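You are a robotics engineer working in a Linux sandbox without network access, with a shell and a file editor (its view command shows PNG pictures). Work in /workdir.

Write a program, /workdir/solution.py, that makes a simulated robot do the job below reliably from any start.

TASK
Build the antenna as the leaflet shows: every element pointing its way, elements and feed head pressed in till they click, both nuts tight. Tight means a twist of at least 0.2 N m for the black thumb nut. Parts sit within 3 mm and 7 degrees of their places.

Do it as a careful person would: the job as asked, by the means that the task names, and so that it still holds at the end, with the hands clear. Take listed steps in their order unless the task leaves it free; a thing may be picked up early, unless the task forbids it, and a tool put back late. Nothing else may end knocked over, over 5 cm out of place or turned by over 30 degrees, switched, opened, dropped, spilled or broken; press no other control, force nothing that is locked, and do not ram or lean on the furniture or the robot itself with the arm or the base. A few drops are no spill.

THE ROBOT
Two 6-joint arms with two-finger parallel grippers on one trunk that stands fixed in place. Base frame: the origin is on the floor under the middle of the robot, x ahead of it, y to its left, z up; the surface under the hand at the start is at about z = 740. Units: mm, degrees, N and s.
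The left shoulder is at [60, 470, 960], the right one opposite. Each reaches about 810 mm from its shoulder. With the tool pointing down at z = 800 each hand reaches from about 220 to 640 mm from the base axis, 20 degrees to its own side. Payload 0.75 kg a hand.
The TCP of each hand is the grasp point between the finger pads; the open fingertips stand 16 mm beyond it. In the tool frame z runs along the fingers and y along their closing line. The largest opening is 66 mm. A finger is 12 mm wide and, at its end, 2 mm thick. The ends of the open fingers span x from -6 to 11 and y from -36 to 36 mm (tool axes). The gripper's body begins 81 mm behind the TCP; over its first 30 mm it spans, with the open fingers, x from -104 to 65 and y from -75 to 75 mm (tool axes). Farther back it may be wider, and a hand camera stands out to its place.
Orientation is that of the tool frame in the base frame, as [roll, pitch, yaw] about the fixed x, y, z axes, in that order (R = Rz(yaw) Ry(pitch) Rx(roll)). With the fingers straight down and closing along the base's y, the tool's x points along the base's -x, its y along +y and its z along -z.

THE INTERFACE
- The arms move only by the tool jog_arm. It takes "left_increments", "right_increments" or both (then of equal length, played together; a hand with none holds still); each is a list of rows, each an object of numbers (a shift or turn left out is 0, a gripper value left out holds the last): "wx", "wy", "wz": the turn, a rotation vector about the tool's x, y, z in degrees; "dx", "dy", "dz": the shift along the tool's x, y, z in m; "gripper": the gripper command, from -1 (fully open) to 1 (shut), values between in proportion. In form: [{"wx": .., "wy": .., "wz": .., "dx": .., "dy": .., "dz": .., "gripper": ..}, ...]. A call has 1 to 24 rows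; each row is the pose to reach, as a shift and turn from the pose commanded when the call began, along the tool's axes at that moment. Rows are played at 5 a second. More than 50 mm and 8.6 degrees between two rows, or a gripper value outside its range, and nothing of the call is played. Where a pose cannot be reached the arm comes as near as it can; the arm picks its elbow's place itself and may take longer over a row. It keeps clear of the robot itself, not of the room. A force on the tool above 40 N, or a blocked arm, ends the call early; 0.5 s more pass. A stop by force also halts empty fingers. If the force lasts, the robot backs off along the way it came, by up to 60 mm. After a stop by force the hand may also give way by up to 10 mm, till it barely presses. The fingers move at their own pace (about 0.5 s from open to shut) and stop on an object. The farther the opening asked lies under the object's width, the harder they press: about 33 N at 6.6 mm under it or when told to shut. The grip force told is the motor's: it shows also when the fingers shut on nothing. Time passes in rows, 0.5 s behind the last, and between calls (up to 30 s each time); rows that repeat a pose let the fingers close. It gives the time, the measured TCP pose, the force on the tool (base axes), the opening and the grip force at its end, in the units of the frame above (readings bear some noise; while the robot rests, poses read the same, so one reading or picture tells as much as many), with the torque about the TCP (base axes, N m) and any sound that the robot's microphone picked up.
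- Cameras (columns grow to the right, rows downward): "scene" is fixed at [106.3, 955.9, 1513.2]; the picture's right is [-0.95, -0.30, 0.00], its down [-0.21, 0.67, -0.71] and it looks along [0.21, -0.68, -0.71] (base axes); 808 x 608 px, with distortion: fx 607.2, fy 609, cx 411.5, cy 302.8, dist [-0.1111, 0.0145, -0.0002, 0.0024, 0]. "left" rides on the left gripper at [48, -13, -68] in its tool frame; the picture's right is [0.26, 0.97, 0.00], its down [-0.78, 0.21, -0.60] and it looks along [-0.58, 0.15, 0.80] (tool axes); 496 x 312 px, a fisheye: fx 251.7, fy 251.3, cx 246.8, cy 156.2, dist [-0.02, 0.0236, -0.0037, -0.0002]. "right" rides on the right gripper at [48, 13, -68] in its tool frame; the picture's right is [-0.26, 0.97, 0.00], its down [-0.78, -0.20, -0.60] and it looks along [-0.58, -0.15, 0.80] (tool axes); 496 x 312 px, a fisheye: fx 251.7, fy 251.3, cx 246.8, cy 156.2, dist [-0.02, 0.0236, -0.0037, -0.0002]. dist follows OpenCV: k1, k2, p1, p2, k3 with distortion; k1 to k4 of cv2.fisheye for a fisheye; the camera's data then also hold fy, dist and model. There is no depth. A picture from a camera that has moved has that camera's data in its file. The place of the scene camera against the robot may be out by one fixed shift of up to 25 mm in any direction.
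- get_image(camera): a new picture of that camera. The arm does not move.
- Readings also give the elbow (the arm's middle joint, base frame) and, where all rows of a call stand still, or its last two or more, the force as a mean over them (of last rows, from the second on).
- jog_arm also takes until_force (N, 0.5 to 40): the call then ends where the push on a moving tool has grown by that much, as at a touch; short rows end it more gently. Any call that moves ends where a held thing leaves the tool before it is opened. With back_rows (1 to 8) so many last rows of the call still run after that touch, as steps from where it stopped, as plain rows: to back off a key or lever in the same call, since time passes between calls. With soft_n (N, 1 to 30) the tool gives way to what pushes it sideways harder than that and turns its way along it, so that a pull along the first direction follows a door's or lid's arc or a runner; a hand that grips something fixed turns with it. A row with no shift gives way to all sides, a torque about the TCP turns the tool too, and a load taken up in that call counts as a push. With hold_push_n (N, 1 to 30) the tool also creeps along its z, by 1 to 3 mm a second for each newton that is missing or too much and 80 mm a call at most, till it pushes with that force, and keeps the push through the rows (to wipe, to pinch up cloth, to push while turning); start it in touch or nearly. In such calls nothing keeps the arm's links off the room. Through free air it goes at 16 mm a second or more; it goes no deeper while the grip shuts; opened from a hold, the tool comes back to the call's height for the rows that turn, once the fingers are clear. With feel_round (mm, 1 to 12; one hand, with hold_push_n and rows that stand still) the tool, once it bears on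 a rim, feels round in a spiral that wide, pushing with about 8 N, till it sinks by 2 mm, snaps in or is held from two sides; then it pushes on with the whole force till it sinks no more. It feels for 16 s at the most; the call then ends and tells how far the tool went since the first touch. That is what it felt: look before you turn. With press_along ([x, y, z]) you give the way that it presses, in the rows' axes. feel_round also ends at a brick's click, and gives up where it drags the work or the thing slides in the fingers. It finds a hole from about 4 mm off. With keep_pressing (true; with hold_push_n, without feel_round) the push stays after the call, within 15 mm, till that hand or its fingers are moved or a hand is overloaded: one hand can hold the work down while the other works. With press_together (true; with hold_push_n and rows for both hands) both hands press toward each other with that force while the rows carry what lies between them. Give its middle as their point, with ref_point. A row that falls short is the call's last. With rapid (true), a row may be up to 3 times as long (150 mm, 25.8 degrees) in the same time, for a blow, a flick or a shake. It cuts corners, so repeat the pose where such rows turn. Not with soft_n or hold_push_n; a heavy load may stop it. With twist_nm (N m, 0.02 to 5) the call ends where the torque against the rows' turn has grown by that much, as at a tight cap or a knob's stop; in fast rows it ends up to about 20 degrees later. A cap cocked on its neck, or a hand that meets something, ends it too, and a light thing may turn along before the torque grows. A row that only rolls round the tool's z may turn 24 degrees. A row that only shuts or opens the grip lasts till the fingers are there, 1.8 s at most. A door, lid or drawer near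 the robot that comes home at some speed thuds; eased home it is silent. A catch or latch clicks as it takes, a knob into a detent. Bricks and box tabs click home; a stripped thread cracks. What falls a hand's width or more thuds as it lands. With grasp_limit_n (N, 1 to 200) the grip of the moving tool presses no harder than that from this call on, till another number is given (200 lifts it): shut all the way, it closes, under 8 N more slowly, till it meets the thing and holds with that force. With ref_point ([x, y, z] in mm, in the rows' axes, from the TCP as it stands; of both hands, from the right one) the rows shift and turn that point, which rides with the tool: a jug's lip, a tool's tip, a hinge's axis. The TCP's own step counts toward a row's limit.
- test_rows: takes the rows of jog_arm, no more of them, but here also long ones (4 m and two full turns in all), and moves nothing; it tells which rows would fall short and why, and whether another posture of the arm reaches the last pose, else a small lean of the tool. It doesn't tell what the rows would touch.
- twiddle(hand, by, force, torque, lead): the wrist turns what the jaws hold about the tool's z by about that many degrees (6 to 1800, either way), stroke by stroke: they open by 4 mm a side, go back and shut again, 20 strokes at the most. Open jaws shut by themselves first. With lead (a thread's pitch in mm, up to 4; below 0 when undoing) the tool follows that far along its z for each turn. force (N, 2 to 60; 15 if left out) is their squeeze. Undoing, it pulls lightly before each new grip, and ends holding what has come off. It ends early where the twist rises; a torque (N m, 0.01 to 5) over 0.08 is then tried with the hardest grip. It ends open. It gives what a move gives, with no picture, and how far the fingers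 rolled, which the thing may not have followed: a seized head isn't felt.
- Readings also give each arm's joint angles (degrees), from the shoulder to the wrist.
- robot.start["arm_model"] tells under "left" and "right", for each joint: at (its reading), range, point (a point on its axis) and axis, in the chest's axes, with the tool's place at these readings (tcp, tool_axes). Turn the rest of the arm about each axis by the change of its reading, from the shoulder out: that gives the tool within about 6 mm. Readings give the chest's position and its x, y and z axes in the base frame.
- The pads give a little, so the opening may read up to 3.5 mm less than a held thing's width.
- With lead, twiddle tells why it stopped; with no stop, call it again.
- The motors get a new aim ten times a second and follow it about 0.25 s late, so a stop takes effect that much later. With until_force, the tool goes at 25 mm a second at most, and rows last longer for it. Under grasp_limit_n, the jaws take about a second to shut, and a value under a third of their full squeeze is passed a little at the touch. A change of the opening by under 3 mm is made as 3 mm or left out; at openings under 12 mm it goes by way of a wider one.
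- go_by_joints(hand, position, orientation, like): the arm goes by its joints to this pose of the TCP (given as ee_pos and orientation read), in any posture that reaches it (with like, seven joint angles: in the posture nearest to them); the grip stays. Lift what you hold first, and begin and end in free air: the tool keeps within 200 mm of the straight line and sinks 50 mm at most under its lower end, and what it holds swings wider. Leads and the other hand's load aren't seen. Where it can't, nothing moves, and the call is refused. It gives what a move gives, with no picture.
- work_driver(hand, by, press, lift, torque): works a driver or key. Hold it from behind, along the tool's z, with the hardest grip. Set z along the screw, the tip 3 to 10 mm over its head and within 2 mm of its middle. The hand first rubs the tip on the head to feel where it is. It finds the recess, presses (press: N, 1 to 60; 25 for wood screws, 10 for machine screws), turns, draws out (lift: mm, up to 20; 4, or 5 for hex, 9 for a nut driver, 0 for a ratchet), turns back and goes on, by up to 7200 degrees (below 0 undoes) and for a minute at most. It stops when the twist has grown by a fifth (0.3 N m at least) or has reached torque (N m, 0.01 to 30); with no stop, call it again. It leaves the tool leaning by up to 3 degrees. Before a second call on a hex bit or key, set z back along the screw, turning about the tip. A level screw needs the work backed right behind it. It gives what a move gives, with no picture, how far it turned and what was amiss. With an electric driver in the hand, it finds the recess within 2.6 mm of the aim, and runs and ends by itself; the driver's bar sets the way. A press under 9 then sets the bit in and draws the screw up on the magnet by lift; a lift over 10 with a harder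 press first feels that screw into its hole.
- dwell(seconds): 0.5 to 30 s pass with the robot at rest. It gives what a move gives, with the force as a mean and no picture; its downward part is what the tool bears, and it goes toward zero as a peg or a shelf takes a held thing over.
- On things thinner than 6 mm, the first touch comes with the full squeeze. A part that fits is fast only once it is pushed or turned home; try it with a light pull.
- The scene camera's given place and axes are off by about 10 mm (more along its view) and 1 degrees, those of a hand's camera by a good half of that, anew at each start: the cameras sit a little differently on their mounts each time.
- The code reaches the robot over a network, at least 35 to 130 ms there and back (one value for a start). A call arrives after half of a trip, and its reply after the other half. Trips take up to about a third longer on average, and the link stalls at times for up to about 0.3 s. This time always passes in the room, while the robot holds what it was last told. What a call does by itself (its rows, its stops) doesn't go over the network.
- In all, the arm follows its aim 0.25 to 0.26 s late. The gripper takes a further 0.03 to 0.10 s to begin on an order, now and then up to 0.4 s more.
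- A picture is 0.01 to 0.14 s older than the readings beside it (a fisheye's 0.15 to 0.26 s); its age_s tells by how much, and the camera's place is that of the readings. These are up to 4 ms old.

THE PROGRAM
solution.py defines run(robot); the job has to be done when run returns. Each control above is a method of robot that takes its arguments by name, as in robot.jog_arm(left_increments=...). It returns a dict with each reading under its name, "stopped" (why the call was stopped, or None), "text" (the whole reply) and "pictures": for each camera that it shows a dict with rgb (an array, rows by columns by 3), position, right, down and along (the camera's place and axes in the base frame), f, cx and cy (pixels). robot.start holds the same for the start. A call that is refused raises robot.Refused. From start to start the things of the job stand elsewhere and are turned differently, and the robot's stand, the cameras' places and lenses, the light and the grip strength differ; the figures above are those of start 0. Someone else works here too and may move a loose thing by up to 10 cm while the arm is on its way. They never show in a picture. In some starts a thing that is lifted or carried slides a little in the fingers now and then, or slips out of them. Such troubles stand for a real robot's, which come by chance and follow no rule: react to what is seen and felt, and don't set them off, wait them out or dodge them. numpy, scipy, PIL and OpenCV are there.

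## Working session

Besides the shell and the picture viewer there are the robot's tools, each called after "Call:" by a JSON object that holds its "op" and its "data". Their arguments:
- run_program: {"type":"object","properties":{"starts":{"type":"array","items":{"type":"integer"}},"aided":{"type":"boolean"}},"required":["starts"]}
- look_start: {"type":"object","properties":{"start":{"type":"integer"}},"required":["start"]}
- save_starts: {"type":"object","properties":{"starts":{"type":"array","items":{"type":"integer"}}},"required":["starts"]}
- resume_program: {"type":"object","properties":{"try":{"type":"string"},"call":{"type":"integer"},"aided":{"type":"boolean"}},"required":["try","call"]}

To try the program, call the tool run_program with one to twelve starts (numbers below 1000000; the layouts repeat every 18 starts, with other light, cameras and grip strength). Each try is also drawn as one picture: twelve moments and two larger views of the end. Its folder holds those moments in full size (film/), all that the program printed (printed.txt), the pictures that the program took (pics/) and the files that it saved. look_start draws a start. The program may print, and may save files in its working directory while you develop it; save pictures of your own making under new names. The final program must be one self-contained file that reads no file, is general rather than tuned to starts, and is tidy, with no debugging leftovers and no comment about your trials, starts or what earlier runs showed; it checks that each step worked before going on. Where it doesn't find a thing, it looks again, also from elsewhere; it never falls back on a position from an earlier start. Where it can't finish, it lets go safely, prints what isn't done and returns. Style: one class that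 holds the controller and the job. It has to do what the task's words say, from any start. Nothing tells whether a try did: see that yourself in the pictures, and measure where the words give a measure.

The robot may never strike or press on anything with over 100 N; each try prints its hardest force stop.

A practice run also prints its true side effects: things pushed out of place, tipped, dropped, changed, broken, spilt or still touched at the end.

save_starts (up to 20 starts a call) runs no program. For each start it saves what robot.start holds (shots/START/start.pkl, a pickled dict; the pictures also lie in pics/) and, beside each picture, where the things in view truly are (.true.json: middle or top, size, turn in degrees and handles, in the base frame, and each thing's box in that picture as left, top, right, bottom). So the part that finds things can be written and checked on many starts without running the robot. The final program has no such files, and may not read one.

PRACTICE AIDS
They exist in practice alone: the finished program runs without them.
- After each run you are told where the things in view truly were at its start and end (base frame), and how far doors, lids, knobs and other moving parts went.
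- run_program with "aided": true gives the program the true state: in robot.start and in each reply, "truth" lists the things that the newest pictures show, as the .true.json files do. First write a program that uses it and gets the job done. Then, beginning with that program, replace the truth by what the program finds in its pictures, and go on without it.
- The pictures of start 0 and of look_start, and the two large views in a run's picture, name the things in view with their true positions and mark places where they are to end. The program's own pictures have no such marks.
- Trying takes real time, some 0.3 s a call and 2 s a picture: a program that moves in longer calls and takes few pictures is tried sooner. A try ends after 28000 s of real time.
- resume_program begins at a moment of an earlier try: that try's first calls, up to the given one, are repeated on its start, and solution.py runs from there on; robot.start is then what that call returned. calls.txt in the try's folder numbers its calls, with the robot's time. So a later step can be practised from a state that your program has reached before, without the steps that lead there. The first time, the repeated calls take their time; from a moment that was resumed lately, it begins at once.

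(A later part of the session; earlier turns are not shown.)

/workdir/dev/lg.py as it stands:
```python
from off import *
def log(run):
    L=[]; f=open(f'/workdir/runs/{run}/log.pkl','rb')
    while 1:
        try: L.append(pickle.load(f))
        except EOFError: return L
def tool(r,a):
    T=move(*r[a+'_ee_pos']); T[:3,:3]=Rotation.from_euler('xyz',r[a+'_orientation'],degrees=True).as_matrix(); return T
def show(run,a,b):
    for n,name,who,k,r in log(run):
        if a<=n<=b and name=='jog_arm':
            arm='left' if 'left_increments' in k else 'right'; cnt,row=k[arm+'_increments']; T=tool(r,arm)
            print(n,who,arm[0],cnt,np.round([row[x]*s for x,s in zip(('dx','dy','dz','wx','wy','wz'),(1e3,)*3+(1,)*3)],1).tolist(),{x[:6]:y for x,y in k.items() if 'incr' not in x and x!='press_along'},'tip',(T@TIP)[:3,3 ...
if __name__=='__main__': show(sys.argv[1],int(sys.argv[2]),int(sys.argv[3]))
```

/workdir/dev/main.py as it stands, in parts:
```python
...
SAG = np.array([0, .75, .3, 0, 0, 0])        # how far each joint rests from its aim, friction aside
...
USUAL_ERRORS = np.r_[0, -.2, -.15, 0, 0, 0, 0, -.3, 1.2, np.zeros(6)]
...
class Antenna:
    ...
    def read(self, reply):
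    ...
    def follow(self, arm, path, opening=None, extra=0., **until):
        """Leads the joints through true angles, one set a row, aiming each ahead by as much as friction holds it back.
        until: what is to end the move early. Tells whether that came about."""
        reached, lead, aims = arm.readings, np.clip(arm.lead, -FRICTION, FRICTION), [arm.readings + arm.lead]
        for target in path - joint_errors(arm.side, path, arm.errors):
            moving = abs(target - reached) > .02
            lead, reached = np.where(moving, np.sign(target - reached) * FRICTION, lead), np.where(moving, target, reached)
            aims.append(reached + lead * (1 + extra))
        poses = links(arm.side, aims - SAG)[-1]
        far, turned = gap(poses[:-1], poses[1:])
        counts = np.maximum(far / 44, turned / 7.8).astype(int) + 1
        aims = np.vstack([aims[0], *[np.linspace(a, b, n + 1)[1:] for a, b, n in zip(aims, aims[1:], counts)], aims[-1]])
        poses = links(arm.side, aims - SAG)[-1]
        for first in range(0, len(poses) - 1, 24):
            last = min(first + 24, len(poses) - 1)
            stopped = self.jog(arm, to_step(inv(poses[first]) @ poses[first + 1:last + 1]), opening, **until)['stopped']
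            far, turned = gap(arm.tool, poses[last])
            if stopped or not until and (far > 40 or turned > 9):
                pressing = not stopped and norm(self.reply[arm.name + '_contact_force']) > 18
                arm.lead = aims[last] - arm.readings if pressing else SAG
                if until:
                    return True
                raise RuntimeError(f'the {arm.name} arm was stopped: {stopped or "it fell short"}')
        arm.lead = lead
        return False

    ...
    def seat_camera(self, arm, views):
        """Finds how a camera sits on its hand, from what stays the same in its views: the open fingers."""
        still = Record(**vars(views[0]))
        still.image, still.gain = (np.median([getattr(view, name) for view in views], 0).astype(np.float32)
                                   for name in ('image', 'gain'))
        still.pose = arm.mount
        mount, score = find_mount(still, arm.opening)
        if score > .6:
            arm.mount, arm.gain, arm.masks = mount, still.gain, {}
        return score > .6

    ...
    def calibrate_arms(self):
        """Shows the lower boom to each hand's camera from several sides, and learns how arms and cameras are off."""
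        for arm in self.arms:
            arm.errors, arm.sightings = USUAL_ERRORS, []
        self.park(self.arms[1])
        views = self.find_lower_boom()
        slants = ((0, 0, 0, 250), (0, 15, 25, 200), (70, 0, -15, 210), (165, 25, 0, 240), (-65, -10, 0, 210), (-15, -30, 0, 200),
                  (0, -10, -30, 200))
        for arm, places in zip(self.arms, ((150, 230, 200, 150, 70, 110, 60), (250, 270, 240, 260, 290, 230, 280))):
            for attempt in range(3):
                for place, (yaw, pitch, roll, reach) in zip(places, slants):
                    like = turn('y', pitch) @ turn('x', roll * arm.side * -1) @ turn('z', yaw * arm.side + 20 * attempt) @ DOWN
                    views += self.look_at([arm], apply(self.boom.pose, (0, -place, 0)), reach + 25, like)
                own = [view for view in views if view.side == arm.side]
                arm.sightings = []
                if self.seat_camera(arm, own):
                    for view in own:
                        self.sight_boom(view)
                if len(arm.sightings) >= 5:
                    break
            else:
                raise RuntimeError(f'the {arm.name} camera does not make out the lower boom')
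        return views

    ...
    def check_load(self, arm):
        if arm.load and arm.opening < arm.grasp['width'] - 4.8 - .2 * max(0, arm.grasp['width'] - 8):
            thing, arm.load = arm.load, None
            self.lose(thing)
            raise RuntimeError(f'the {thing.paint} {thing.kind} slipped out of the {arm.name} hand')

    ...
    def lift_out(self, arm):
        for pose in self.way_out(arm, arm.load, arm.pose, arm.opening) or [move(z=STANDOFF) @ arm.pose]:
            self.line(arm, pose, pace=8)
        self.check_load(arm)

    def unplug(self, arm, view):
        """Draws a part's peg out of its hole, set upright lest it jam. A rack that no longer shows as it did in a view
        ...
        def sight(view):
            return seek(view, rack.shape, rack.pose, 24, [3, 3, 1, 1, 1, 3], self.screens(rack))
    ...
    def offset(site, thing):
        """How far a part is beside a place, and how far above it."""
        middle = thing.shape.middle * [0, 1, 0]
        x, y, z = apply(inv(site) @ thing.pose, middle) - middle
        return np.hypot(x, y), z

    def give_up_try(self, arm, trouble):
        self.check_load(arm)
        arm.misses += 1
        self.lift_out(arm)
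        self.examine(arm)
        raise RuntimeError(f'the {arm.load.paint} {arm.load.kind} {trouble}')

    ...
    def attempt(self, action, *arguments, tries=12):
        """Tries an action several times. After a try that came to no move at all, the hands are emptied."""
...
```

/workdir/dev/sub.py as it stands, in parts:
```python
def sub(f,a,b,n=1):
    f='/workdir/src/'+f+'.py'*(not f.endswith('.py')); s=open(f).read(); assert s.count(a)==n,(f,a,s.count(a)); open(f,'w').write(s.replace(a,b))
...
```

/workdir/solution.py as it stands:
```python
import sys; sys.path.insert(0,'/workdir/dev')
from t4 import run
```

```bash
cd /workdir; cat src/k_skill.py
```

```text
    # ------------------------------------------------------------ handling parts

    def grip(self, arm, thing, grasp):
        """Shuts the fingers and checks that they have the part. The pads set it straight but for their own plane."""
        off = to_step(inv(thing.pose @ grasp['pose']) @ arm.pose)
        grasp['pose'] = grasp['pose'] @ to_pose(off * [1, 0, 1, 0, 1, 0])
        self.set_fingers(arm, SHUT)
        if not grasp['width'] - 4.5 < arm.opening < grasp['width'] + 3.5:
            self.set_fingers(arm, max(arm.opening, grasp['width']) + GAPE)
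            self.line(arm, arm.pose @ move(z=-STANDOFF))
            self.other(arm).examined = 0
            raise RuntimeError(f'the {arm.name} hand missed the {thing.paint} {thing.kind}')
        arm.load, arm.grasp, arm.misses, arm.examined, self.snapped = thing, grasp, 0, 0, False

    def release(self, arm):
        """Opens the fingers a little and draws the hand back."""
        arm.load = None
        self.set_fingers(arm, arm.grasp['width'] + GAPE)
        self.line(arm, arm.pose @ move(z=-STANDOFF))

    def check_load(self, arm):
        if arm.load and arm.opening < arm.grasp['width'] - 4.8 - .2 * max(0, arm.grasp['width'] - 8):
            thing, arm.load = arm.load, None
            self.lose(thing)
            raise RuntimeError(f'the {thing.paint} {thing.kind} slipped out of the {arm.name} hand')

    def close_in(self, arm, thing, grasp):
        """Brings the open fingers round a part."""
        goal, thing.plainness = thing.pose @ grasp['pose'], 0.
        self.line(arm, goal @ move(z=-20), grasp['width'] + GAPE)
        self.settle(arm, goal @ move(z=-20), [1.5, 1.5, 2.5, 1.5, 1.5, 1.5])
        self.line(arm, goal @ move(z=-1), pace=6)
        self.settle(arm, goal, [1, 1, .7, 1.5, 1.5, 1.5])

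    @staticmethod
    def ways_out(thing, start, points):
        """Ways for a hand that starts at a pose to raise a part: straight up, or after drawing it from under something.
        The long boom may have to be swung round under that thing before it can be drawn out."""
        along = unit(thing.pose[:3, np.ptp(thing.shape.corners, axis=0).argmax()] * [1, 1, 0] + 1e-6)
        draws = [(0, 0, course) for course in [*apply(turn('z', np.arange(0, 360, 30)), along), -start[:3, 2]]]
        roof = points[distance(thing.shape, apply(inv(move(z=40) @ thing.pose), points)) < 0]
        if thing.kind == 'upper boom' and len(roof):
            draws += itertools.product((25, 50), range(-64, 65, 6), (along, -along))
        pivot = move(*(roof.mean(0) if len(roof) else start[:3, 3]))
        yield [move(z=STANDOFF) @ start]
        for up, length, (first, swing, course) in itertools.product((7, 16, 30), (25, 50, 90, 140, 170, 220), draws):
            about = pivot @ turn('z', swing) @ inv(pivot)
            raised, begun, drawn = move(*np.outer(course, (0, first, first + length))) @ move(z=up) @ start
            yield [raised, *[begun, about @ begun] * (swing != 0), about @ drawn, move(z=STANDOFF) @ about @ drawn]

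    def way_out(self, arm, thing, start, width):
        """The best way to raise a part: out of a hole or off a stud, then from under what is above it. None if none is free."""
        points, hand = self.nearby(arm, thing, thing.pose), hand_shape(arm.side, round(width))
        free = next((up for up in range(0, 80, 4) if clearance(thing.shape, move(z=up) @ thing.pose, points, 0) > -2), 0)
        ways, held = list(self.ways_out(thing, move(z=free) @ start, points)), inv(start) @ thing.pose

        def trouble(index):
            corners = np.array([move(z=free) @ start, *ways[index], move(z=60) @ ways[index][-1]])
            cost = strain(arm.side, corners[1:-1], width).max() / 3
            if cost == np.inf or abs(np.diff(solve_joints(arm.side, corners @ inv(TIP)), axis=0)).max() > 150:
                return np.inf
            for a, b in list(zip(corners, corners[1:]))[::-1]:
                for pose in between(a, b, np.linspace(1, 0, int(np.dot(gap(a, b), (1, 3)) / 7) + 1, False)):
                    needed = min(6, np.dot(gap(corners[0], pose), (1, 3)) / 4 - 4)
                    lack = max(0, needed - min(clearance(hand, pose, points, 6), clearance(thing.shape, pose @ held, points, 6)))
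                    cost += lack ** 2 / 20
                    if lack > 7:
                        return np.inf
            return cost
        index = cheapest(np.array([gap(start, way[-1])[0] / 60 for way in ways]), trouble, len(ways))[1]
        return None if index is None else ways[index]

    def lift_out(self, arm):
        for pose in self.way_out(arm, arm.load, arm.pose, arm.opening) or [move(z=STANDOFF) @ arm.pose]:
            self.line(arm, pose, pace=8)
        self.check_load(arm)

    def unplug(self, arm, view):
        """Draws a part's peg out of its hole, set upright lest it jam. A rack that no longer shows as it did in a view
        has come along, and is set down again."""
        def sight(view):
            return seek(view, rack.shape, rack.pose, 24, [3, 3, 1, 1, 1, 3], self.screens(rack))
        thing, start = arm.load, arm.pose
        peg, tilt = apply(thing.pose, (0, 0, -16)), np.degrees(np.cross(thing.pose[:3, 2], (0, 0, 1)))
        rack = next((rack for rack in self.things if rack.kind in ('rack', 'holder')
                     and distance(rack.shape, apply(inv(rack.pose), [peg])) < 0), None)
        before = rack and sight(view)
        self.line(arm, move(*peg) @ to_pose(np.r_[0, 0, 0, tilt / max(1, norm(tilt) / 3)]) @ move(*-peg) @ start)
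        self.lift_out(arm)
        after = rack and before.count > 30 and sight(self.look(arm))
        if after and after.count > 30 and after.score < before.score - .3:
            self.line(arm, start, pace=4)
            self.release(arm)
            raise RuntimeError(f'the {thing.paint} {thing.kind} has jammed in its {rack.kind}')

    @staticmethod
    def shun(thing, grasp, cost, far=12, turned=25):
        """Makes a grasp, and those like it, less attractive."""
        thing.grasps['cost'] += cost * (np.array(gap(thing.grasps['pose'], grasp['pose'])).T < (far, turned)).all(1)

    def pick(self, arm, thing, grasp, stance):
        """Picks a part up, unless it turns out to lie otherwise than was thought."""
        self.tried, like = (thing, grasp), thing.pose @ stance['pose']
        if grasp['cost'] < 12 and not self.way_out(arm, thing, like, grasp['width']):
            return self.shun(thing, grasp, 12, 30, 40)
        middle = (like[:3, 3] + apply(thing.pose, thing.shape.middle if thing.kind == 'upper boom' else (0, 0, 0))) / 2
        views = self.look_at([arm], middle, 190, like @ turn('x', 20 * arm.side), thing)
        if views and not self.confirm(thing, views):
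            return
        pose = thing.pose @ stance['pose'] @ move(z=-STANDOFF)
        wide = min(self.room(arm, pose, self.surroundings(arm), OPEN), body_room(arm.side, pose[None], OPEN)[0] - 15) > 8
        self.park(self.other(arm))
        self.travel(arm, pose, OPEN if wide else stance['width'] + GAPE)
        views.append(self.look(arm))
        if self.confirm(thing, views):
            self.close_in(arm, thing, stance)
            self.grip(arm, thing, grasp)
            if thing.kind in ('element', 'feed head') and thing.pose[2, 2] > .97:
                self.unplug(arm, views[-1])
            else:
                self.lift_out(arm)
            if stance['width'] > grasp['width']:
                self.examine(arm)

    def hand_over(self, giver, grasp):
        """Passes a part to the other hand, unless it turns out to sit otherwise than was thought."""
        thing, taker, self.tried = giver.load, self.other(giver), (giver.load, grasp)
        pose = self.meeting(giver, thing, giver.grasp, grasp, self.surroundings(giver, hands=False))[1]
        if gap(pose, thing.pose)[0] > 3 or gap(pose, thing.pose)[1] > 3:
            self.park(taker)
            self.travel(giver, pose @ giver.grasp['pose'])
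            self.check_load(giver)
        self.travel(taker, thing.pose @ grasp['pose'] @ move(z=-STANDOFF), min(OPEN, grasp['width'] + 35))
        if self.measure_load(giver, self.look(taker)):
            self.close_in(taker, thing, grasp)
            self.grip(taker, thing, grasp)
            self.release(giver)
            self.park(giver)
            self.check_load(taker)

    def fetch(self, thing, goals, mounting=True):
        """Gets a part into a hand that can set it at one of the goals. Gives that arm and that goal."""
        self.empty_hands(thing)
        for _ in range(12):
            if thing.pose is None:
                self.search(thing)
            route, holder = self.route(thing, goals, mounting), self.holder(thing)
            if not route.holds:
                if not (mounting and (self.relocate(thing, lambda: self.route(thing, goals).cost) or self.poke(thing))):
                    break
            elif not holder:
                self.pick(route.holds[0][0], thing, route.holds[0][1], route.stance)
            elif len(route.holds) > 1:
                self.hand_over(holder, route.holds[1][1])
            else:
                return holder, route.goal
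        raise RuntimeError(f'the {thing.paint} {thing.kind} cannot be brought to its place')

    def poke(self, thing):
        """Swings an element that is out of reach round, with a long one for a stick. Tells whether there was a way to."""
        swing = thing.kind == 'element' and not self.holder(thing) and self.swinging(thing)
        if not swing:
            return False
        self.empty_hands()
        sticks = [other for other in self.things if other.kind == 'element' and other.loose and other.pose is not None]
        best = Record(cost=HOPELESS, stick=None)
        for stick, arm in itertools.product([stick for stick in sticks if stick is not thing][:4], self.arms):
            costs, check = self.taking(arm, stick, stick.grasps)
            cost, index = cheapest(costs + 20 * (1 - stick.grasps['pose'][:, 0, 2]), lambda k: check(k)[0]
                                   + self.sweeping(arm, stick, stick.grasps[k], swing)[0], 20)
            if cost < best.cost:
                best = Record(cost=cost, stick=stick, arm=arm, grasp=stick.grasps[index].copy(), stance=check(index)[1])
        if best.stick:
            self.pick(best.arm, best.stick, best.grasp, best.stance)
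            if best.arm.load:
                self.push_along(best.arm, swing)
        return bool(best.stick)

    def push_along(self, arm, swing):
        self.examine(arm)
        path = self.sweeping(arm, arm.load, arm.grasp, swing)[1]
        if path is None:
            raise RuntimeError(f'the stick has shifted in the {arm.name} hand')
        self.travel(arm, path[0])
        self.check_load(arm)
        swing.thing.pose = swing.pose
        for pose in path[1:]:
            self.line(arm, pose, pace=6)
        self.empty_hands()
        self.lose(swing.thing)
        self.search(swing.thing)

    def free_places(self, thing):
        """Poses in which a part may be laid on the bench; first those that are handy and need little tilting."""
        holder, ways = self.holder(thing), thing.resting
        if holder:
            ways = np.concatenate([ways, [np.eye(4), placed(DOWN @ inv(holder.grasp['pose']), 0)]])
        x, y, yaw = (axis.ravel() for axis in np.meshgrid(np.arange(-215, 120, 45), np.arange(-600, 300, 50), np.arange(0, 360, 45)))
        spots = self.boom.pose @ move(x, y, FLOOR) @ turn('z', yaw + 22 * (y % 100 > 0))
        poses = (spots[:, None] @ move(*-thing.shape.middle * [1, 1, 0]) @ ways).reshape(-1, 4, 4)
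        poses = move(z=-headroom(thing.shape, poses)) @ poses
        for rest in self.things:
            if (rest.kind, thing.kind) == ('rest', 'upper boom'):
                spots = rest.pose @ move(0, np.arange(-40, 41, 20), 10) @ turn('z', np.array([[0], [180]]))
                poses = np.concatenate([poses, (spots[:, :, None] @ move(*-thing.shape.middle) @ thing.resting).reshape(-1, 4, 4)])
        poses = poses[self.vacant(apply(poses, thing.shape.corners[::5]), ()).all(1)]
        middles = apply(poses, thing.shape.middle)
        costs = norm(middles[:, :2] - (340, 80), axis=1) + 8 * np.maximum(middles[:, 2] - TABLE, 20)
        costs += 4 * angle_between(poses[:, 2, :3], thing.pose[2, :3]) * (holder is None) + self.dice.uniform(0, 250, len(poses))
        points = self.surroundings(self.arms[0], thing, hands=False)
        low, room = points[points[:, 2] < TABLE + 50], 8 if thing.kind == 'upper boom' else 20
        return (pose for pose in poses[np.argsort(costs)]
                if clearance(thing.shape, pose, low[low[:, 2] > TABLE + headroom(thing.shape, pose) + 2], room) >= room
                and not self.roofing(thing, pose, points))

    def relocate(self, thing, prospect=float, bound=HOPELESS):
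        """Lays a part down elsewhere, if there is a place for which prospect() gives a cost under a bound."""
        def with_drops(poses):
            return (move(z=np.array([2.5, 7, 14]))[:, None] @ poses).reshape(-1, 4, 4)
        places, options, holder, pose = self.free_places(thing), [], self.holder(thing), thing.pose
        for _ in range(40):
            goals = np.array(list(itertools.islice(places, 8)))
            if len(options) > 3 or not len(goals):
                break
            route = self.route(thing, with_drops(goals), False)
            if route.holds:
                thing.pose = self.bedded(thing, route.goal, 20)
                if holder:
                    holder.load = None
                cost = prospect()
                options += [(route.cost + cost, thing.pose)] * bool(cost < bound)
                thing.pose = pose
                if holder:
                    holder.load = thing
        if options:
            self.lay_down(*self.fetch(thing, with_drops(min(options, key=lambda option: option[0])[1]), False))
        return bool(options)

    def empty_hands(self, apart=None):
        for arm in self.arms:
            if arm.load and arm.load is not apart and not self.relocate(arm.load):
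                raise RuntimeError(f'the {arm.name} hand finds no place to lay its part down')

    def lay_down(self, arm, goal):
        pose = goal @ arm.grasp['pose']
        self.park(self.other(arm))
        self.travel(arm, move(z=25) @ pose)
        self.check_load(arm)
        self.line(arm, move(z=2) @ pose, pace=6)
        self.settle(arm, pose, [4, 4, .8, 2, 2, 3])
        thing = arm.load
        self.release(arm)
        thing.pose = self.bedded(thing, goal, 20)

    # ------------------------------------------------------------ mounting parts

    def aim(self, arm, step, twist, height, tolerances=(.5, .5, 2.2, 1.2, 1.2, 1.2)):
        """Holds a part at a height above its place. twist: which of its like ways round it is to take.
        Gives the pose that the part is to have, as the hand's camera sees it."""
        thing = arm.load
        foot = (0, thing.shape.middle[1], thing.shape.corners[:, 2].min())
        self.park(self.other(arm))
        self.travel(arm, move(z=height + 14) @ step.base.pose @ step.place @ twist @ arm.grasp['pose'])
        for above in (height + 4, height):
            self.check_load(arm)
            view = self.look(arm)
            if not self.measure_load(arm, view):
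                raise RuntimeError(f'the {thing.paint} {thing.kind} has shifted in the {arm.name} hand')
            site = self.site(view, step)
            pose = move(z=above) @ site @ twist @ arm.grasp['pose']
            self.line(arm, pose, pace=5)
            self.settle(arm, pose, tolerances, apply(inv(twist @ arm.grasp['pose']), foot))
        return site

    def feel_in(self, arm, force):
        """Lowers a part with a force, feeling round for its hole or its stud."""
        down = -arm.tool[2, :3]
        self.line(arm, move(z=-1) @ arm.pose)
        if not self.jog(arm, np.zeros((5, 6)), hold_push_n=force, press_along=down.tolist(), feel_round=3)['stopped']:
            self.jog(arm, np.outer((2, 4, 6, 8), np.r_[down, 0, 0, 0]), until_force=.5)     # a stop sets the command back
        arm.lead = SAG

    def press(self, arm, forces):
        """Presses straight down with one force after the other, until something is heard to snap in."""
        for last, force in zip((3, *forces), forces):
            if self.snapped or self.bear(arm, arm.joints, np.linspace(last, force, 4)[[1, 2, 3, 3]], until_force=38):
                break
        self.bear(arm, arm.joints, [-1])

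    @staticmethod
    def offset(site, thing):
        """How far a part is beside a place, and how far above it."""
        middle = thing.shape.middle * [0, 1, 0]
        x, y, z = apply(inv(site) @ thing.pose, middle) - middle
        return np.hypot(x, y), z

    def give_up_try(self, arm, trouble):
        self.check_load(arm)
        arm.misses += 1
        self.lift_out(arm)
        self.examine(arm)
        raise RuntimeError(f'the {arm.load.paint} {arm.load.kind} {trouble}')

    def plug_in(self, arm, step, twist):
        """Presses an element or the feed head into its square hole until it snaps."""
        thing = arm.load
        peg = -thing.shape.corners[:, 2].min() - step.place[2, 3]
        site = self.aim(arm, step, twist, peg + HOVER)
        self.snapped = False
        self.feel_in(arm, 12)
        beside, above = self.offset(site, thing)
        entered = above < peg - 1.5 and beside < (5.5 if above < peg - 5.5 else 3.5)
        if entered:
            self.press(arm, (16, 26))
        if not self.snapped and not (entered and -6 < min(above, self.offset(site, thing)[1]) < peg - 6):
            self.give_up_try(arm, 'did not go into its hole')
        self.release(arm)
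        thing.pose = site @ twist
        if not self.snapped:
            self.thumb(arm, thing)
        if not self.snapped:
            raise RuntimeError(f'the {thing.paint} {thing.kind} did not snap in')

    def thumb(self, arm, thing):
        """Presses on the top of a part with the shut fingers, which hold more than their grip on it does."""
        pose = thing.pose @ arm.grasp['pose']
        corner = np.clip(-20 * pose[2, 0], -4.5, 4.5)       # where a leaning fingertip touches
        pose = placed(pose, apply(thing.pose, (0, 0, thing.shape.corners[:, 2].max()))) @ move(-corner)
        self.line(arm, move(z=14) @ pose, SHUT)
        self.settle(arm, move(z=10) @ pose, [.7, .7, 2, 2, 2, 3])
        self.line(arm, move(z=1) @ pose, pace=4)
        self.press(arm, (8, 16, 26, 33, 36))
        self.line(arm, move(z=10) @ pose, pace=6)
        self.line(arm, arm.pose @ move(z=-STANDOFF), arm.grasp['width'] + GAPE)

    @staticmethod
    def over_stud(step, thing):
        """The height above its place at which a part just clears the stud."""
        return BOOM_TOP + STUD_TOP + HOVER - thing.shape.corners[:, 2].min() - (step.base.pose @ step.place)[2, 3]

    def slip_on(self, arm, step, twist):
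        """Lowers a spacer or a nut over its stud, or the upper boom over both."""
        thing = arm.load
        height = self.over_stud(step, thing)
        site = self.aim(arm, step, twist, height, (.5, .5, 2, .4, 1, .15) if thing.kind == 'upper boom' else (.5, .5, 2.2, 1.2, 1.2, 3))
        for _ in range(4):
            self.feel_in(arm, 9)
            beside, above = self.offset(site, thing)
            if beside > 4.5 or above < step.proud - 4:
                break
            if above < step.proud + 2.5:
                return self.release(arm)
            self.line(arm, move(z=above + 1.5) @ site @ twist @ arm.grasp['pose'])
        self.give_up_try(arm, 'did not go on')

    def stroke(self, seat):
        """The arm that can turn a nut farthest in one stroke, and the poses of its hand along that stroke, a row apart.
        Upright, the hand turns about the wrist's axis; where that is out of reach, it leans and swings round the nut."""
        options = []
        for arm, tilt in itertools.product(self.arms, range(-32, 33, 8)):
            poses = (seat @ turn('z', -np.arange(0, 540, 7.5)) @ move(z=3 + abs(tilt) / 15) @ DOWN
                     @ turn('y', tilt) @ move(0 if tilt else TIP[0, 3], 0, 5))
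            joints = solve_joints(arm.side, poses @ inv(TIP))
            for first, count in itertools.product(range(48), range(7, 24, 2)):
                some = joints[first:first + count]
                if leeway(some).min() > 3 and abs(np.diff(some, axis=0)).max() < 20:
                    cost = abs(tilt) / 4 - count + 2 * crowding(leeway(some).min(), 3, 15)
                    options.append((cost, arm, poses[first:first + count]))
        if not options:
            raise RuntimeError('neither hand can turn the nut')
        return min(options, key=lambda option: option[0])[1:]

    def wring(self, arm, path, idle):
        """Turns a seated nut on in small steps, to well beyond the twist that is asked for. Tells whether it got tight.
        idle: the twist that is read while the nut runs freely."""
        twists = [0.]
        while len(twists) < 13 and twists[-1] < 1.5 * TIGHT:
            self.follow(arm, (arm.joints + (path[1] - path[0]) / 3)[None])
            twists.append(self.reply[arm.name + '_moment'][2] - idle)
        return max(twists) > 1.1 * TIGHT

    def tighten(self, step):
        """Screws a nut down stroke by stroke, bearing lightly on it, until it is seen to be down and felt to be tight."""
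        nut, seat = step.thing, step.base.pose @ step.place
        arm, poses = self.stroke(seat)
        path, idling, seated, tight = solve_joints(arm.side, poses @ inv(TIP)), [], False, False
        self.park(self.other(arm))
        self.travel(arm, poses[0] @ move(z=-STANDOFF), NUT_WIDTH + 20)
        self.line(arm, poses[0])
        for _ in range(int(THREAD * 60 / len(poses)) + 8):
            self.settle(arm, poses[0], [1.2, 1.2, 2, 2, 2, 5])
            self.set_fingers(arm, SHUT)
            gone = arm.opening < NUT_WIDTH - 5
            if seated:
                seated, tight = False, self.wring(arm, path, np.median(idling or [.06]))
            elif not gone:
                seated = self.bear(arm, path[1:] - path[0] + arm.joints, [4], twist_nm=.15)
                idling += [self.reply[arm.name + '_moment'][2]] * (not seated)
            self.set_fingers(arm, NUT_WIDTH + 20)
            self.follow(arm, path[gap(poses, arm.pose)[1].argmin()::-1])
            if tight:
                nut.pose = fit([self.look(arm)], nut.shape, seat, [1, 1, 3, 1, 1, 1], self.screens(nut), (6, 4, 2, 1.5)).pose
                tight = self.offset(seat, nut)[1] < 1.6
            if tight or gone:
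                break
        self.line(arm, arm.pose @ move(z=-STANDOFF))
        if gone:
            nut.loose = True
            self.lose(nut)
        if gone or not tight:
            raise RuntimeError('the nut has come off its stud' if gone else 'the nut is not tight')
```

```bash
cd /workdir; cat src/l_job.py
```

```text
    # ------------------------------------------------------------ the job

    def leaflet_steps(self):
        """What goes where, in the leaflet's order. The rods point to either side in turn, the upper ones against the lower."""
        def add(kind, paint, base, place, skill):
            part = next(thing for thing in self.things if (thing.kind, thing.paint) == (kind, paint)
                        and all(step.part is not thing for step in steps))
            steps.append(Record(number=len(steps), kind=kind, paint=paint, base=base, place=place, skill=skill, part=part,
                                thing=None, begun=False, done=False, proud=THREAD * (kind == 'nut')))
            return part

        def add_elements(base, first):
            for index, (colour, place) in enumerate(zip(COLOURS, SOCKETS)):
                add('element', colour, base, move(0, -place, 8) @ turn('z', first + 180 * index), 'plug_in')

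        steps = []
        add_elements(self.boom, 0)
        add('spacer', 'brass', self.boom, move(0, 0, 10), 'slip_on')
        add('spacer', 'white', self.boom, move(0, -FAR_STUD, 10), 'slip_on')
        upper = add('upper boom', 'many', self.boom, move(0, 0, 40), 'slip_on')
        for stud in (0, FAR_STUD):
            add('nut', 'black', upper, move(0, -stud, NUT_HEIGHT / 2), 'slip_on')
        add_elements(upper, 180)
        add('feed head', 'white', upper, move(0, -FEED_SOCKET, 11), 'plug_in')
        return steps

    def foresee(self, step, whole=True):
        """What it will cost to mount a step's part, or just to pick it up, once the steps before are done."""
        thing, poses = step.part, [thing.pose for thing in self.things]
        if thing.pose is None:
            return HOPELESS
        for earlier in self.steps[:step.number]:
            earlier.part.pose = earlier.base.pose @ earlier.place
        cost = self.route(thing, step.base.pose @ step.place @ thing.same).cost if whole else self.reach_cost(thing)
        for other, pose in zip(self.things, poses):
            other.pose = pose
        return cost

    def allot(self):
        """Of two like parts, gives the earlier step the one that would be harder to get at later on."""
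        for early, late in itertools.combinations(self.steps, 2):
            if (early.kind, early.paint) == (late.kind, late.paint):
                costs = []
                for _ in range(2):
                    costs.append(sum(min(self.foresee(step), 45) for step in (early, late)))
                    early.part, late.part = late.part, early.part
                if costs[1] < costs[0]:
                    early.part, late.part = late.part, early.part

    def make_way(self, step):
        """Brings a step's part within reach, and lays it elsewhere if the growing antenna would bar the way to it."""
        thing = step.part
        if thing.pose is None:
            self.search(thing)
        for _ in range(3):
            if self.reach_cost(thing) < 40 or not self.poke(thing):
                break
        if self.holder(thing) or self.foresee(step, False) > self.reach_cost(thing) + 2.5:
            self.relocate(thing, lambda: self.foresee(step), HOPELESS if self.holder(thing) else self.foresee(step) - 2)

    def choose(self, step):
        """The part for a step: the one in hand or at the place, else a known one, for choice the one allotted to the step.
        Both of two like parts are sought first, as a lost one may be at the place."""
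        things = [thing for thing in self.things if thing.loose and (thing.kind, thing.paint) == (step.kind, step.paint)]
        for thing in things:
            if thing.pose is None and not any(map(self.holder, things)):
                self.manage(self.search, thing)
        things = [thing for thing in things if thing.pose is not None]
        if not things:
            raise RuntimeError(f'there is no {step.paint} {step.kind} at hand')
        return min(things, key=lambda thing: (not self.holder(thing), self.offset(self.target(step), thing)[0] > 12,
                                              thing is not step.part))

    @staticmethod
    def target(step):
        """Where a step's part is to be when the hand lets go of it."""
        return move(z=step.proud) @ step.base.pose @ step.place

    def mount(self, step):
        """Sets a step's part in its place, unless an earlier try has left it there, and looks whether it is there."""
        thing, goal, step.begun, views = self.choose(step), step.base.pose @ step.place, True, []
        far, turned = gap(self.target(step) @ thing.same, thing.pose)
        there = ((far < 3.5) & (turned < 14)).any() and (self.snapped or step.skill == 'slip_on')
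        if self.holder(thing) or not there:
            arm, twisted = self.fetch(thing, goal @ thing.same)
            getattr(self, step.skill)(arm, step, inv(goal) @ twisted)
            views.append(self.look(arm))
        self.inspect(thing, self.target(step), views)
        thing.loose, step.thing = False, thing

    def carry_out(self, step):
        if step.thing is None or step.thing.loose:
            self.mount(step)
        if step.kind == 'nut':
            self.tighten(step)
        step.done = True

    def inspect(self, thing, goal, views):
        """Checks by sight that a part sits at its place; from more sides if the views at hand leave doubt."""
        for yaw in (0, 70, -70):
            if yaw or not views:
                views = views + self.look_at(self.arms, apply(goal, thing.shape.middle), 200, turn('z', yaw) @ DOWN, thing)
            result = fit(views, thing.shape, goal, [1, 1, 1, 1, 1, 1], self.screens(thing), (4, 2, 1.5))
            if result.count > 12 and result.score > (.45 if yaw else .55):
                thing.pose = result.pose if thing.kind == 'upper boom' else goal
                return
        self.lose(thing)
        raise RuntimeError(f'the {thing.paint} {thing.kind} is not at its place')

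    def recover(self):
        """Draws both hands clear after a mishap, and sees to it that the next try goes another way."""
        if self.tried:
            self.shun(*self.tried, 3)
        self.tried = None
        for arm in self.arms:
            self.manage(self.check_load, arm)
            if arm.load and self.snapped:
                self.manage(self.release, arm)
        for arm in sorted(self.arms, key=lambda arm: arm.load is not None):
            if not arm.parked and self.room(arm, arm.pose, self.surroundings(arm)) < 10:
                if arm.load:
                    self.manage(self.lift_out, arm)
                else:
                    self.manage(self.line, arm, arm.pose @ move(z=-STANDOFF), min(OPEN, arm.opening + 4))

    @staticmethod
    def manage(action, *arguments):
        """Tells whether an action went well; if not, prints why."""
        try:
            action(*arguments)
            return True
        except (RuntimeError, ValueError) as trouble:
            print(trouble)
            return False

    def attempt(self, action, *arguments, tries=12):
        """Tries an action several times. After a try that came to no move at all, the hands are emptied."""
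        for _ in range(tries):
            before = self.reply
            if self.manage(action, *arguments):
                return True
            self.recover()
            if self.reply is before:
                self.manage(self.empty_hands)
        return False

    def stand_down(self):
        """Lays down what a hand still holds, and takes both hands away."""
        self.attempt(self.empty_hands, tries=3)
        for arm in self.arms:
            self.attempt(self.park, arm, tries=3)

    def build(self):
        if self.attempt(self.survey, tries=2):
            self.allot()
            for step in self.steps:
                self.attempt(self.make_way, step, tries=3)
            for step in self.steps:
                if not self.attempt(self.carry_out, step):
                    break
        self.stand_down()
        undone = [f'{step.paint} {step.kind}' for step in self.steps if not step.done]
        print('Not done: ' + ', '.join(undone) if undone else 'The antenna is built.')


def run(robot):
    Antenna(robot).build()
```

```bash
cd /workdir; grep -n "mask" src/d_see.py src/f_find.py src/h_ctl.py | head -30; sed -n 1,70p src/h_ctl.py; sed -n 104,200p src/h_ctl.py
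```

```text
src/d_see.py:30:    size = np.array(view.mask.shape[::-1])
src/d_see.py:33:    seen &= view.mask[row, column] > norm(points, axis=1)
src/f_find.py:10:    """gain makes the bench top's colour (1, 1, 1); mask holds the depth from which each pixel is hidden."""
src/f_find.py:14:                  mask=np.full(image.shape[:2], 1e9, np.float32))
src/f_find.py:29:def finger_mask(view, mount, width):
src/f_find.py:31:    height, breadth = view.mask.shape
src/f_find.py:54:    area = (painted(view, paint, view.image) & (view.mask > 1e3)).astype(np.uint8)
src/h_ctl.py:7:        self.arms = [Record(name=name, side=side, errors=USUAL_ERRORS, sightings=[], lead=np.zeros(6), masks={},

class Antenna:
    """The controller and the job. A step that goes wrong raises RuntimeError, and the job takes it up again."""

    def __init__(self, robot):
        self.robot = robot
        self.arms = [Record(name=name, side=side, errors=USUAL_ERRORS, sightings=[], lead=np.zeros(6), masks={},
                            gain=None, load=None, parked=False) for name, side in (('left', 1), ('right', -1))]
        self.things, self.tried, self.snapped, self.dice = [], None, False, np.random.default_rng(0)
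        self.add('robot', robot_base(), 'black', np.eye(4))
        self.boom = self.add('lower boom', lower_boom(), 'many')
        for colour in COLOURS:
            self.add_parts('element', colour, element(colour), 2)
        self.add_parts('spacer', 'brass', spacer('brass'))
        self.add_parts('spacer', 'white', spacer('white'))
        self.add_parts('upper boom', 'many', upper_boom())
        self.add_parts('nut', 'black', thumb_nut(), 2)
        self.add_parts('feed head', 'white', feed_head())
        self.steps = self.leaflet_steps()
        self.read(robot.start)
        for arm in self.arms:
            picture = robot.start['pictures'][arm.name]
            arm.mount = inv(arm.tool @ TIP) @ frame(picture['position'], picture['along'], picture['right'])

    def add(self, kind, shape, paint, pose=None, loose=False, **more):
        self.things.append(Record(number=len(self.things), kind=kind, shape=shape, paint=paint, pose=pose, loose=loose, **more))
        return self.things[-1]

    def add_parts(self, kind, paint, shape, count=1):
        same, alike, resting = attitudes(kind, shape)
        for _ in range(count):
            self.add(kind, shape, paint, loose=True, same=same, alike=alike, resting=resting, grasps=make_grasps(kind, shape),
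                     last_seen=None, vain_searches=0, plainness=0.)

    def other(self, arm):
        return self.arms[arm is self.arms[0]]

    def holder(self, thing):
        return next((arm for arm in self.arms if arm.load is thing), None)

    # ------------------------------------------------------------ moving

    def read(self, reply):
        self.reply = reply
        self.snapped |= bool(re.search('heard.*(snap|click)', reply['text']))
        for arm in self.arms:
            arm.tool = move(*reply[arm.name + '_ee_pos'])
            arm.tool[:3, :3] = Rotation.from_euler('xyz', reply[arm.name + '_orientation'], degrees=True).as_matrix()
            arm.opening = reply[arm.name + '_gripper_width']
            self.take_readings(arm, solve_joints(arm.side, arm.tool))
        return reply

    @staticmethod
    def take_readings(arm, readings):
        arm.readings = readings
        arm.joints = readings + joint_errors(arm.side, readings, arm.errors)
        arm.pose = links(arm.side, arm.joints)[-1] @ TIP
        if arm.load:
            arm.load.pose = arm.pose @ inv(arm.grasp['pose'])

    def jog(self, arm, steps, opening=None, **options):
        """Plays steps (mm and degrees) from the commanded pose of the tool."""
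        rows = [dict(zip(('dx', 'dy', 'dz', 'wx', 'wy', 'wz'), (step * [.001, .001, .001, 1, 1, 1]).tolist()))
                for step in np.asarray(steps, float)]
        if opening is not None:
            rows = [dict(row, gripper=float(np.clip(1 - 2 * opening / OPEN, -1, 1))) for row in rows]
        try:
            return self.read(self.robot.jog_arm(**{arm.name + '_increments': rows}, **options))
        except self.robot.Refused as refusal:
            raise RuntimeError(f'a move of the {arm.name} arm was refused: {refusal}') from refusal

    def line(self, arm, goal, opening=None, pace=12.):
        """Moves the fingertips straight to a pose, easing in."""
        far, turned = gap(arm.pose, goal)
        shares = np.linspace(0, 1, int(max(far / pace, turned / 4) + 2.5))[1:]
        path = solve_joints(arm.side, between(arm.pose, goal, np.sin(shares * np.pi / 2)) @ inv(TIP))
        if leeway(path).min() < -4:
            raise RuntimeError(f'the {arm.name} arm cannot reach that far')
        self.follow(arm, path, opening)

    def settle(self, arm, goal, tolerances, point=(0, 0, 0)):
        """Nudges the joints until a point that rides with the hand is where it is when the hand is at the goal.
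        tolerances: along and about the room's axes. Joints that need not turn back for it do most of the work.
        Where the hand meets something, it gives up and takes back the nudges that went into pressing."""
        stuck, owed, best, idle = np.zeros(6), np.zeros(6), np.inf, 0
        for _ in range(14):
            poses = links(arm.side, arm.joints + np.r_[np.zeros((1, 6)), np.eye(6) / 10])[-1] @ TIP
            errors = np.c_[apply(poses, point) - apply(goal, point), to_step(poses @ inv(goal))[:, 3:]] / tolerances
            if abs(errors[0]).max() < 1:
                return True
            idle = idle + 1 if abs(norm(errors[0]) - best) < .15 * best else 0
            best = best if idle else norm(errors[0])
            if idle > 2 or norm(self.reply[arm.name + '_contact_force']) > 20:
                break
            slopes, effort = (errors[1:] - errors[0]).T * 10, np.full(6, .5)
            for _ in range(2):
                change = -np.linalg.solve(slopes.T @ slopes + np.diag(effort), slopes.T @ errors[0])
                effort = np.where(change * arm.lead < 0, 40 * FRICTION, .5)
            change = np.where(abs(change) * norm(slopes, axis=0) > .25, .85 * change, 0)
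            before, extra = arm.joints, np.where(change * arm.lead < 0, -CAUTION, .3 * (stuck * change > 0))
            self.follow(arm, (arm.joints + change)[None], extra=extra)
            stuck = np.where((arm.joints - before) * change < .25 * change ** 2, change, 0)
            owed = np.where((stuck != 0) | (change == 0), owed + stuck + extra * arm.lead, 0)
        arm.lead = arm.lead + owed
        self.follow(arm, arm.joints[None])
        return False

    def sweep(self, arm, stations, opening=None, pace=32.):
        """Moves by the joints through stations of true angles."""
        path = joint_path(arm.side, [arm.joints, *stations], pace)
        self.follow(arm, np.vstack([path[1:-1], path[-1] + (path[-2] - path[-1]) * np.array([[.45], [.15], [0]])]), opening)

    def surroundings(self, arm, *apart, hands=True):
        """Points on all that an arm has to keep clear of."""
        other = self.other(arm)
        bodies = [(thing.shape, thing.pose) for thing in self.things
                  if thing.pose is not None and thing is not arm.load and thing not in apart]
        bodies += [(hand_shape(other.side, round(other.opening)), other.pose)] * hands
        return np.vstack([apply(pose, shape.cloud) for shape, pose in bodies])

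    @staticmethod
    def room(arm, pose, points, opening=None):
        """How far a hand at a pose, and what it holds, keep from the points and from the bench."""
        bodies = [(hand_shape(arm.side, round(opening or arm.opening)), pose)]
        if arm.load:
            bodies.append((arm.load.shape, pose @ inv(arm.grasp['pose'])))
        return min(min(clearance(shape, place, points), headroom(shape, place)) for shape, place in bodies)

    def travel(self, arm, goal, opening=None):
        """Moves by the joints to a pose, round whatever is in the way."""
        def joints_at(pose):
            return np.clip(solve_joints(arm.side, pose @ inv(TIP)), LOWEST + 1, HIGHEST - 1)

        def trouble(index):
            poses = links(arm.side, joint_path(arm.side, [arm.joints, *ways[index]], 10))[-1] @ TIP
            steps = np.arange(len(poses))
            needed = np.minimum(15, np.minimum(ends[0] - 2 + 2 * steps, ends[1] - 2 + 2 * steps[::-1]))
            margin = body_room(arm.side, poses, widest)
            cost = 2 * max(0, min(22, margin[0], margin[-1]) - margin.min())
            for step in np.argsort(poses[:, 2, 3]):
                room = self.room(arm, poses[step], points, widest)
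                cost += max(0, needed[step] - room) ** 2 / 5
                if cost > 60 or room < min(3, needed[step]):
                    return np.inf
            return cost

        def exits(pose):
            poses = [move(z=height) @ pose for height in (0, 40, 100, 170)]
            return [joints_at(pose) for pose in poses + [pose @ move(z=-back) for back in (60, 130) if lean(pose) > 15]]

        points, widest, end = self.surroundings(arm), max(arm.opening, opening or 0), joints_at(goal)
        ends = [self.room(arm, pose, points, widest) for pose in (arm.pose, goal)]
        starts = [[first] for first in exits(arm.pose)]
        if arm.load:
            starts += [joints_at(move(x, y, (0, 100)) @ arm.pose) for x, y, _ in ring(80, 0, 8)]
        ways = [[end]]
        for first, last in itertools.product(starts, exits(goal)):
            middle = links(arm.side, (first[-1] + last) / 2)[-1] @ TIP
            ways.append([*first, last, end])
            ways += [[*first, joints_at(placed(middle, (x, middle[1, 3], z))), last, end] for x, z in ((380, 950), (420, 1030))]
        lengths = np.array([norm(np.diff([arm.joints, *way], axis=0), axis=1).sum() / 25 for way in ways])
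        index = cheapest(lengths, trouble)[1]
        if index is None:
            raise RuntimeError(f'the {arm.name} arm finds no free way')
        arm.parked = False
        self.sweep(arm, ways[index], opening)
```

```bash
cd /workdir; cat dev/t4.py; cat dev/sub.py; cat dev/build.py
```

```text
from devrun import *
STOP=int(open('/workdir/dev/stop.txt').read())
def run(robot):
    c,resumed=begin(robot)
    try:
        if STOP==0: c.survey(); return
        c.steps=c.steps[:STOP]
        c.build()
    except Exception: say(traceback.format_exc())
def sub(f,a,b,n=1):
    f='/workdir/src/'+f+'.py'*(not f.endswith('.py')); s=open(f).read(); assert s.count(a)==n,(f,a,s.count(a)); open(f,'w').write(s.replace(a,b))
def cut(f,a,b,new):
    f='/workdir/src/'+f+'.py'*(not f.endswith('.py')); s=open(f).read(); i=s.index(a); j=s.index(b,i) if b else len(s); open(f,'w').write(s[:i]+new+s[j:])
import glob
src=''.join(open(f).read() for f in sorted(glob.glob('/workdir/src/[a-z]_*.py')))
open('/workdir/dev/main.py','w').write(src)
```

```bash
cd /workdir/dev; export OMP_NUM_THREADS=1 OPENBLAS_NUM_THREADS=1; cp -r ../src ../cache/src_044; cat > ed.py <<'EOF'
from sub import *
sub('i_look',"        still.pose = arm.mount\n","        still.pose, still.mask = arm.mount, np.full_like(still.mask, 1e9)\n")
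sub('i_look',"""            arm.errors, arm.sightings = USUAL_ERRORS, []
        self.park""","""            arm.errors, arm.sightings = USUAL_ERRORS, []
        self.read(self.reply)
        self.park""")
sub('l_job',"self.attempt(self.survey, tries=2)","self.attempt(self.survey, tries=4)")
sub('h_ctl',"""            if stopped or not until and (far > 40 or turned > 9):
                pressing = not stopped and norm(self.reply[arm.name + '_contact_force']) > 18
                arm.lead = aims[last] - arm.readings if pressing else SAG
""","""            pressing = not stopped and norm(self.reply[arm.name + '_contact_force']) > 18
            if stopped or not until and (far > (40 if pressing else 55) or turned > 9):
                arm.lead = aims[last] - arm.readings if pressing else SAG
""")
sub('k_skill',"""    def unplug(self, arm, view):""","""    def unplug(self, arm, view=None):""")
sub('k_skill',"""        before = rack and sight(view)
""","""        before = rack and view and sight(view)
""")
sub('k_skill',"after = rack and before.count > 30","after = before and before.count > 30")
sub('k_skill',"""    def give_up_try(self, arm, trouble):
        self.check_load(arm)
        arm.misses += 1
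        self.lift_out(arm)
""","""    def give_up_try(self, arm, withdraw, trouble):
        self.check_load(arm)
        arm.misses += 1
        withdraw(arm)
""")
sub('k_skill',"""        if not self.snapped and not (entered and -6 < min(above, self.offset(site, thing)[1]) < peg - 6):
            self.give_up_try(arm, 'did not go into its hole')
""","""        sunk = peg - min(above, self.offset(site, thing)[1])
        if not self.snapped and not (entered and (6 if thing.kind == 'element' else 3) < sunk < peg + 6):
            self.give_up_try(arm, self.unplug, 'did not go into its hole')
""")
sub('k_skill',"self.give_up_try(arm, 'did not go on')","self.give_up_try(arm, self.lift_out, 'did not go on')")
EOF
python3 ed.py && python3 build.py && grep -n "unplug\|give_up" devrun.py; grep -n "class Record" -A8 ../src/a_geo.py; grep -n "Record" ../src/a_geo.py | head -3; python3 lg.py 044_start118 0 100000 2>/dev/null | grep -n -i "short\|stopp" | head
```

```text
162:def _unplug(s,a,v):
164:    try: Antenna.unplug(s,a,v)
165:    finally: say(f'  v{s.nv} unplug tilt',t,*['%.2f/%d'%(f.score,f.count) for f in LAST['fits']])
166:Dev.unplug=_unplug
5:from types import SimpleNamespace as Record
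```

```bash
cd /workdir/dev; export OMP_NUM_THREADS=1 OPENBLAS_NUM_THREADS=1; sed -i 's/^def _unplug(s,a,v):/def _unplug(s,a,v=None):/' devrun.py; cp main.py ../solution.py; cd ..; wc -l solution.py; python3 -c "
import ast,sys
src=open('solution.py').read(); t=ast.parse(src)
print([n.name for n in t.body if isinstance(n,ast.ClassDef)])
import solution
"; python3 -m pyflakes solution.py 2>&1 | head; grep -n "open(\|pickle\|truth\|/workdir" solution.py; sed -n 1,30p solution.py
```

```text
2304 solution.py
['Antenna']
python3.13: No module named pyflakes
"""Builds the two-boom antenna with two arms, guided by the hand cameras."""
import functools
import itertools
import re
from types import SimpleNamespace as Record

import cv2
import numpy as np
from numpy.linalg import inv, norm
from scipy.ndimage import binary_fill_holes
from scipy.optimize import least_squares
from scipy.spatial import ConvexHull
from scipy.spatial.transform import Rotation

cv2.setNumThreads(1)


# ---------------------------------------------------------------- poses (4 x 4 or stacks of them, mm and degrees)

def move(x=0., y=0., z=0.):
    pose = np.zeros(np.broadcast(x, y, z).shape + (4, 4)) + np.eye(4)
    pose[..., 0, 3], pose[..., 1, 3], pose[..., 2, 3] = x, y, z
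    return pose


def turn(axis, angle):
    i, j = {'x': (1, 2), 'y': (2, 0), 'z': (0, 1)}[axis]
    pose = np.zeros(np.shape(angle) + (4, 4)) + np.eye(4)
    pose[..., i, i] = pose[..., j, j] = np.cos(np.radians(angle))
    pose[..., j, i] = np.sin(np.radians(angle))
```

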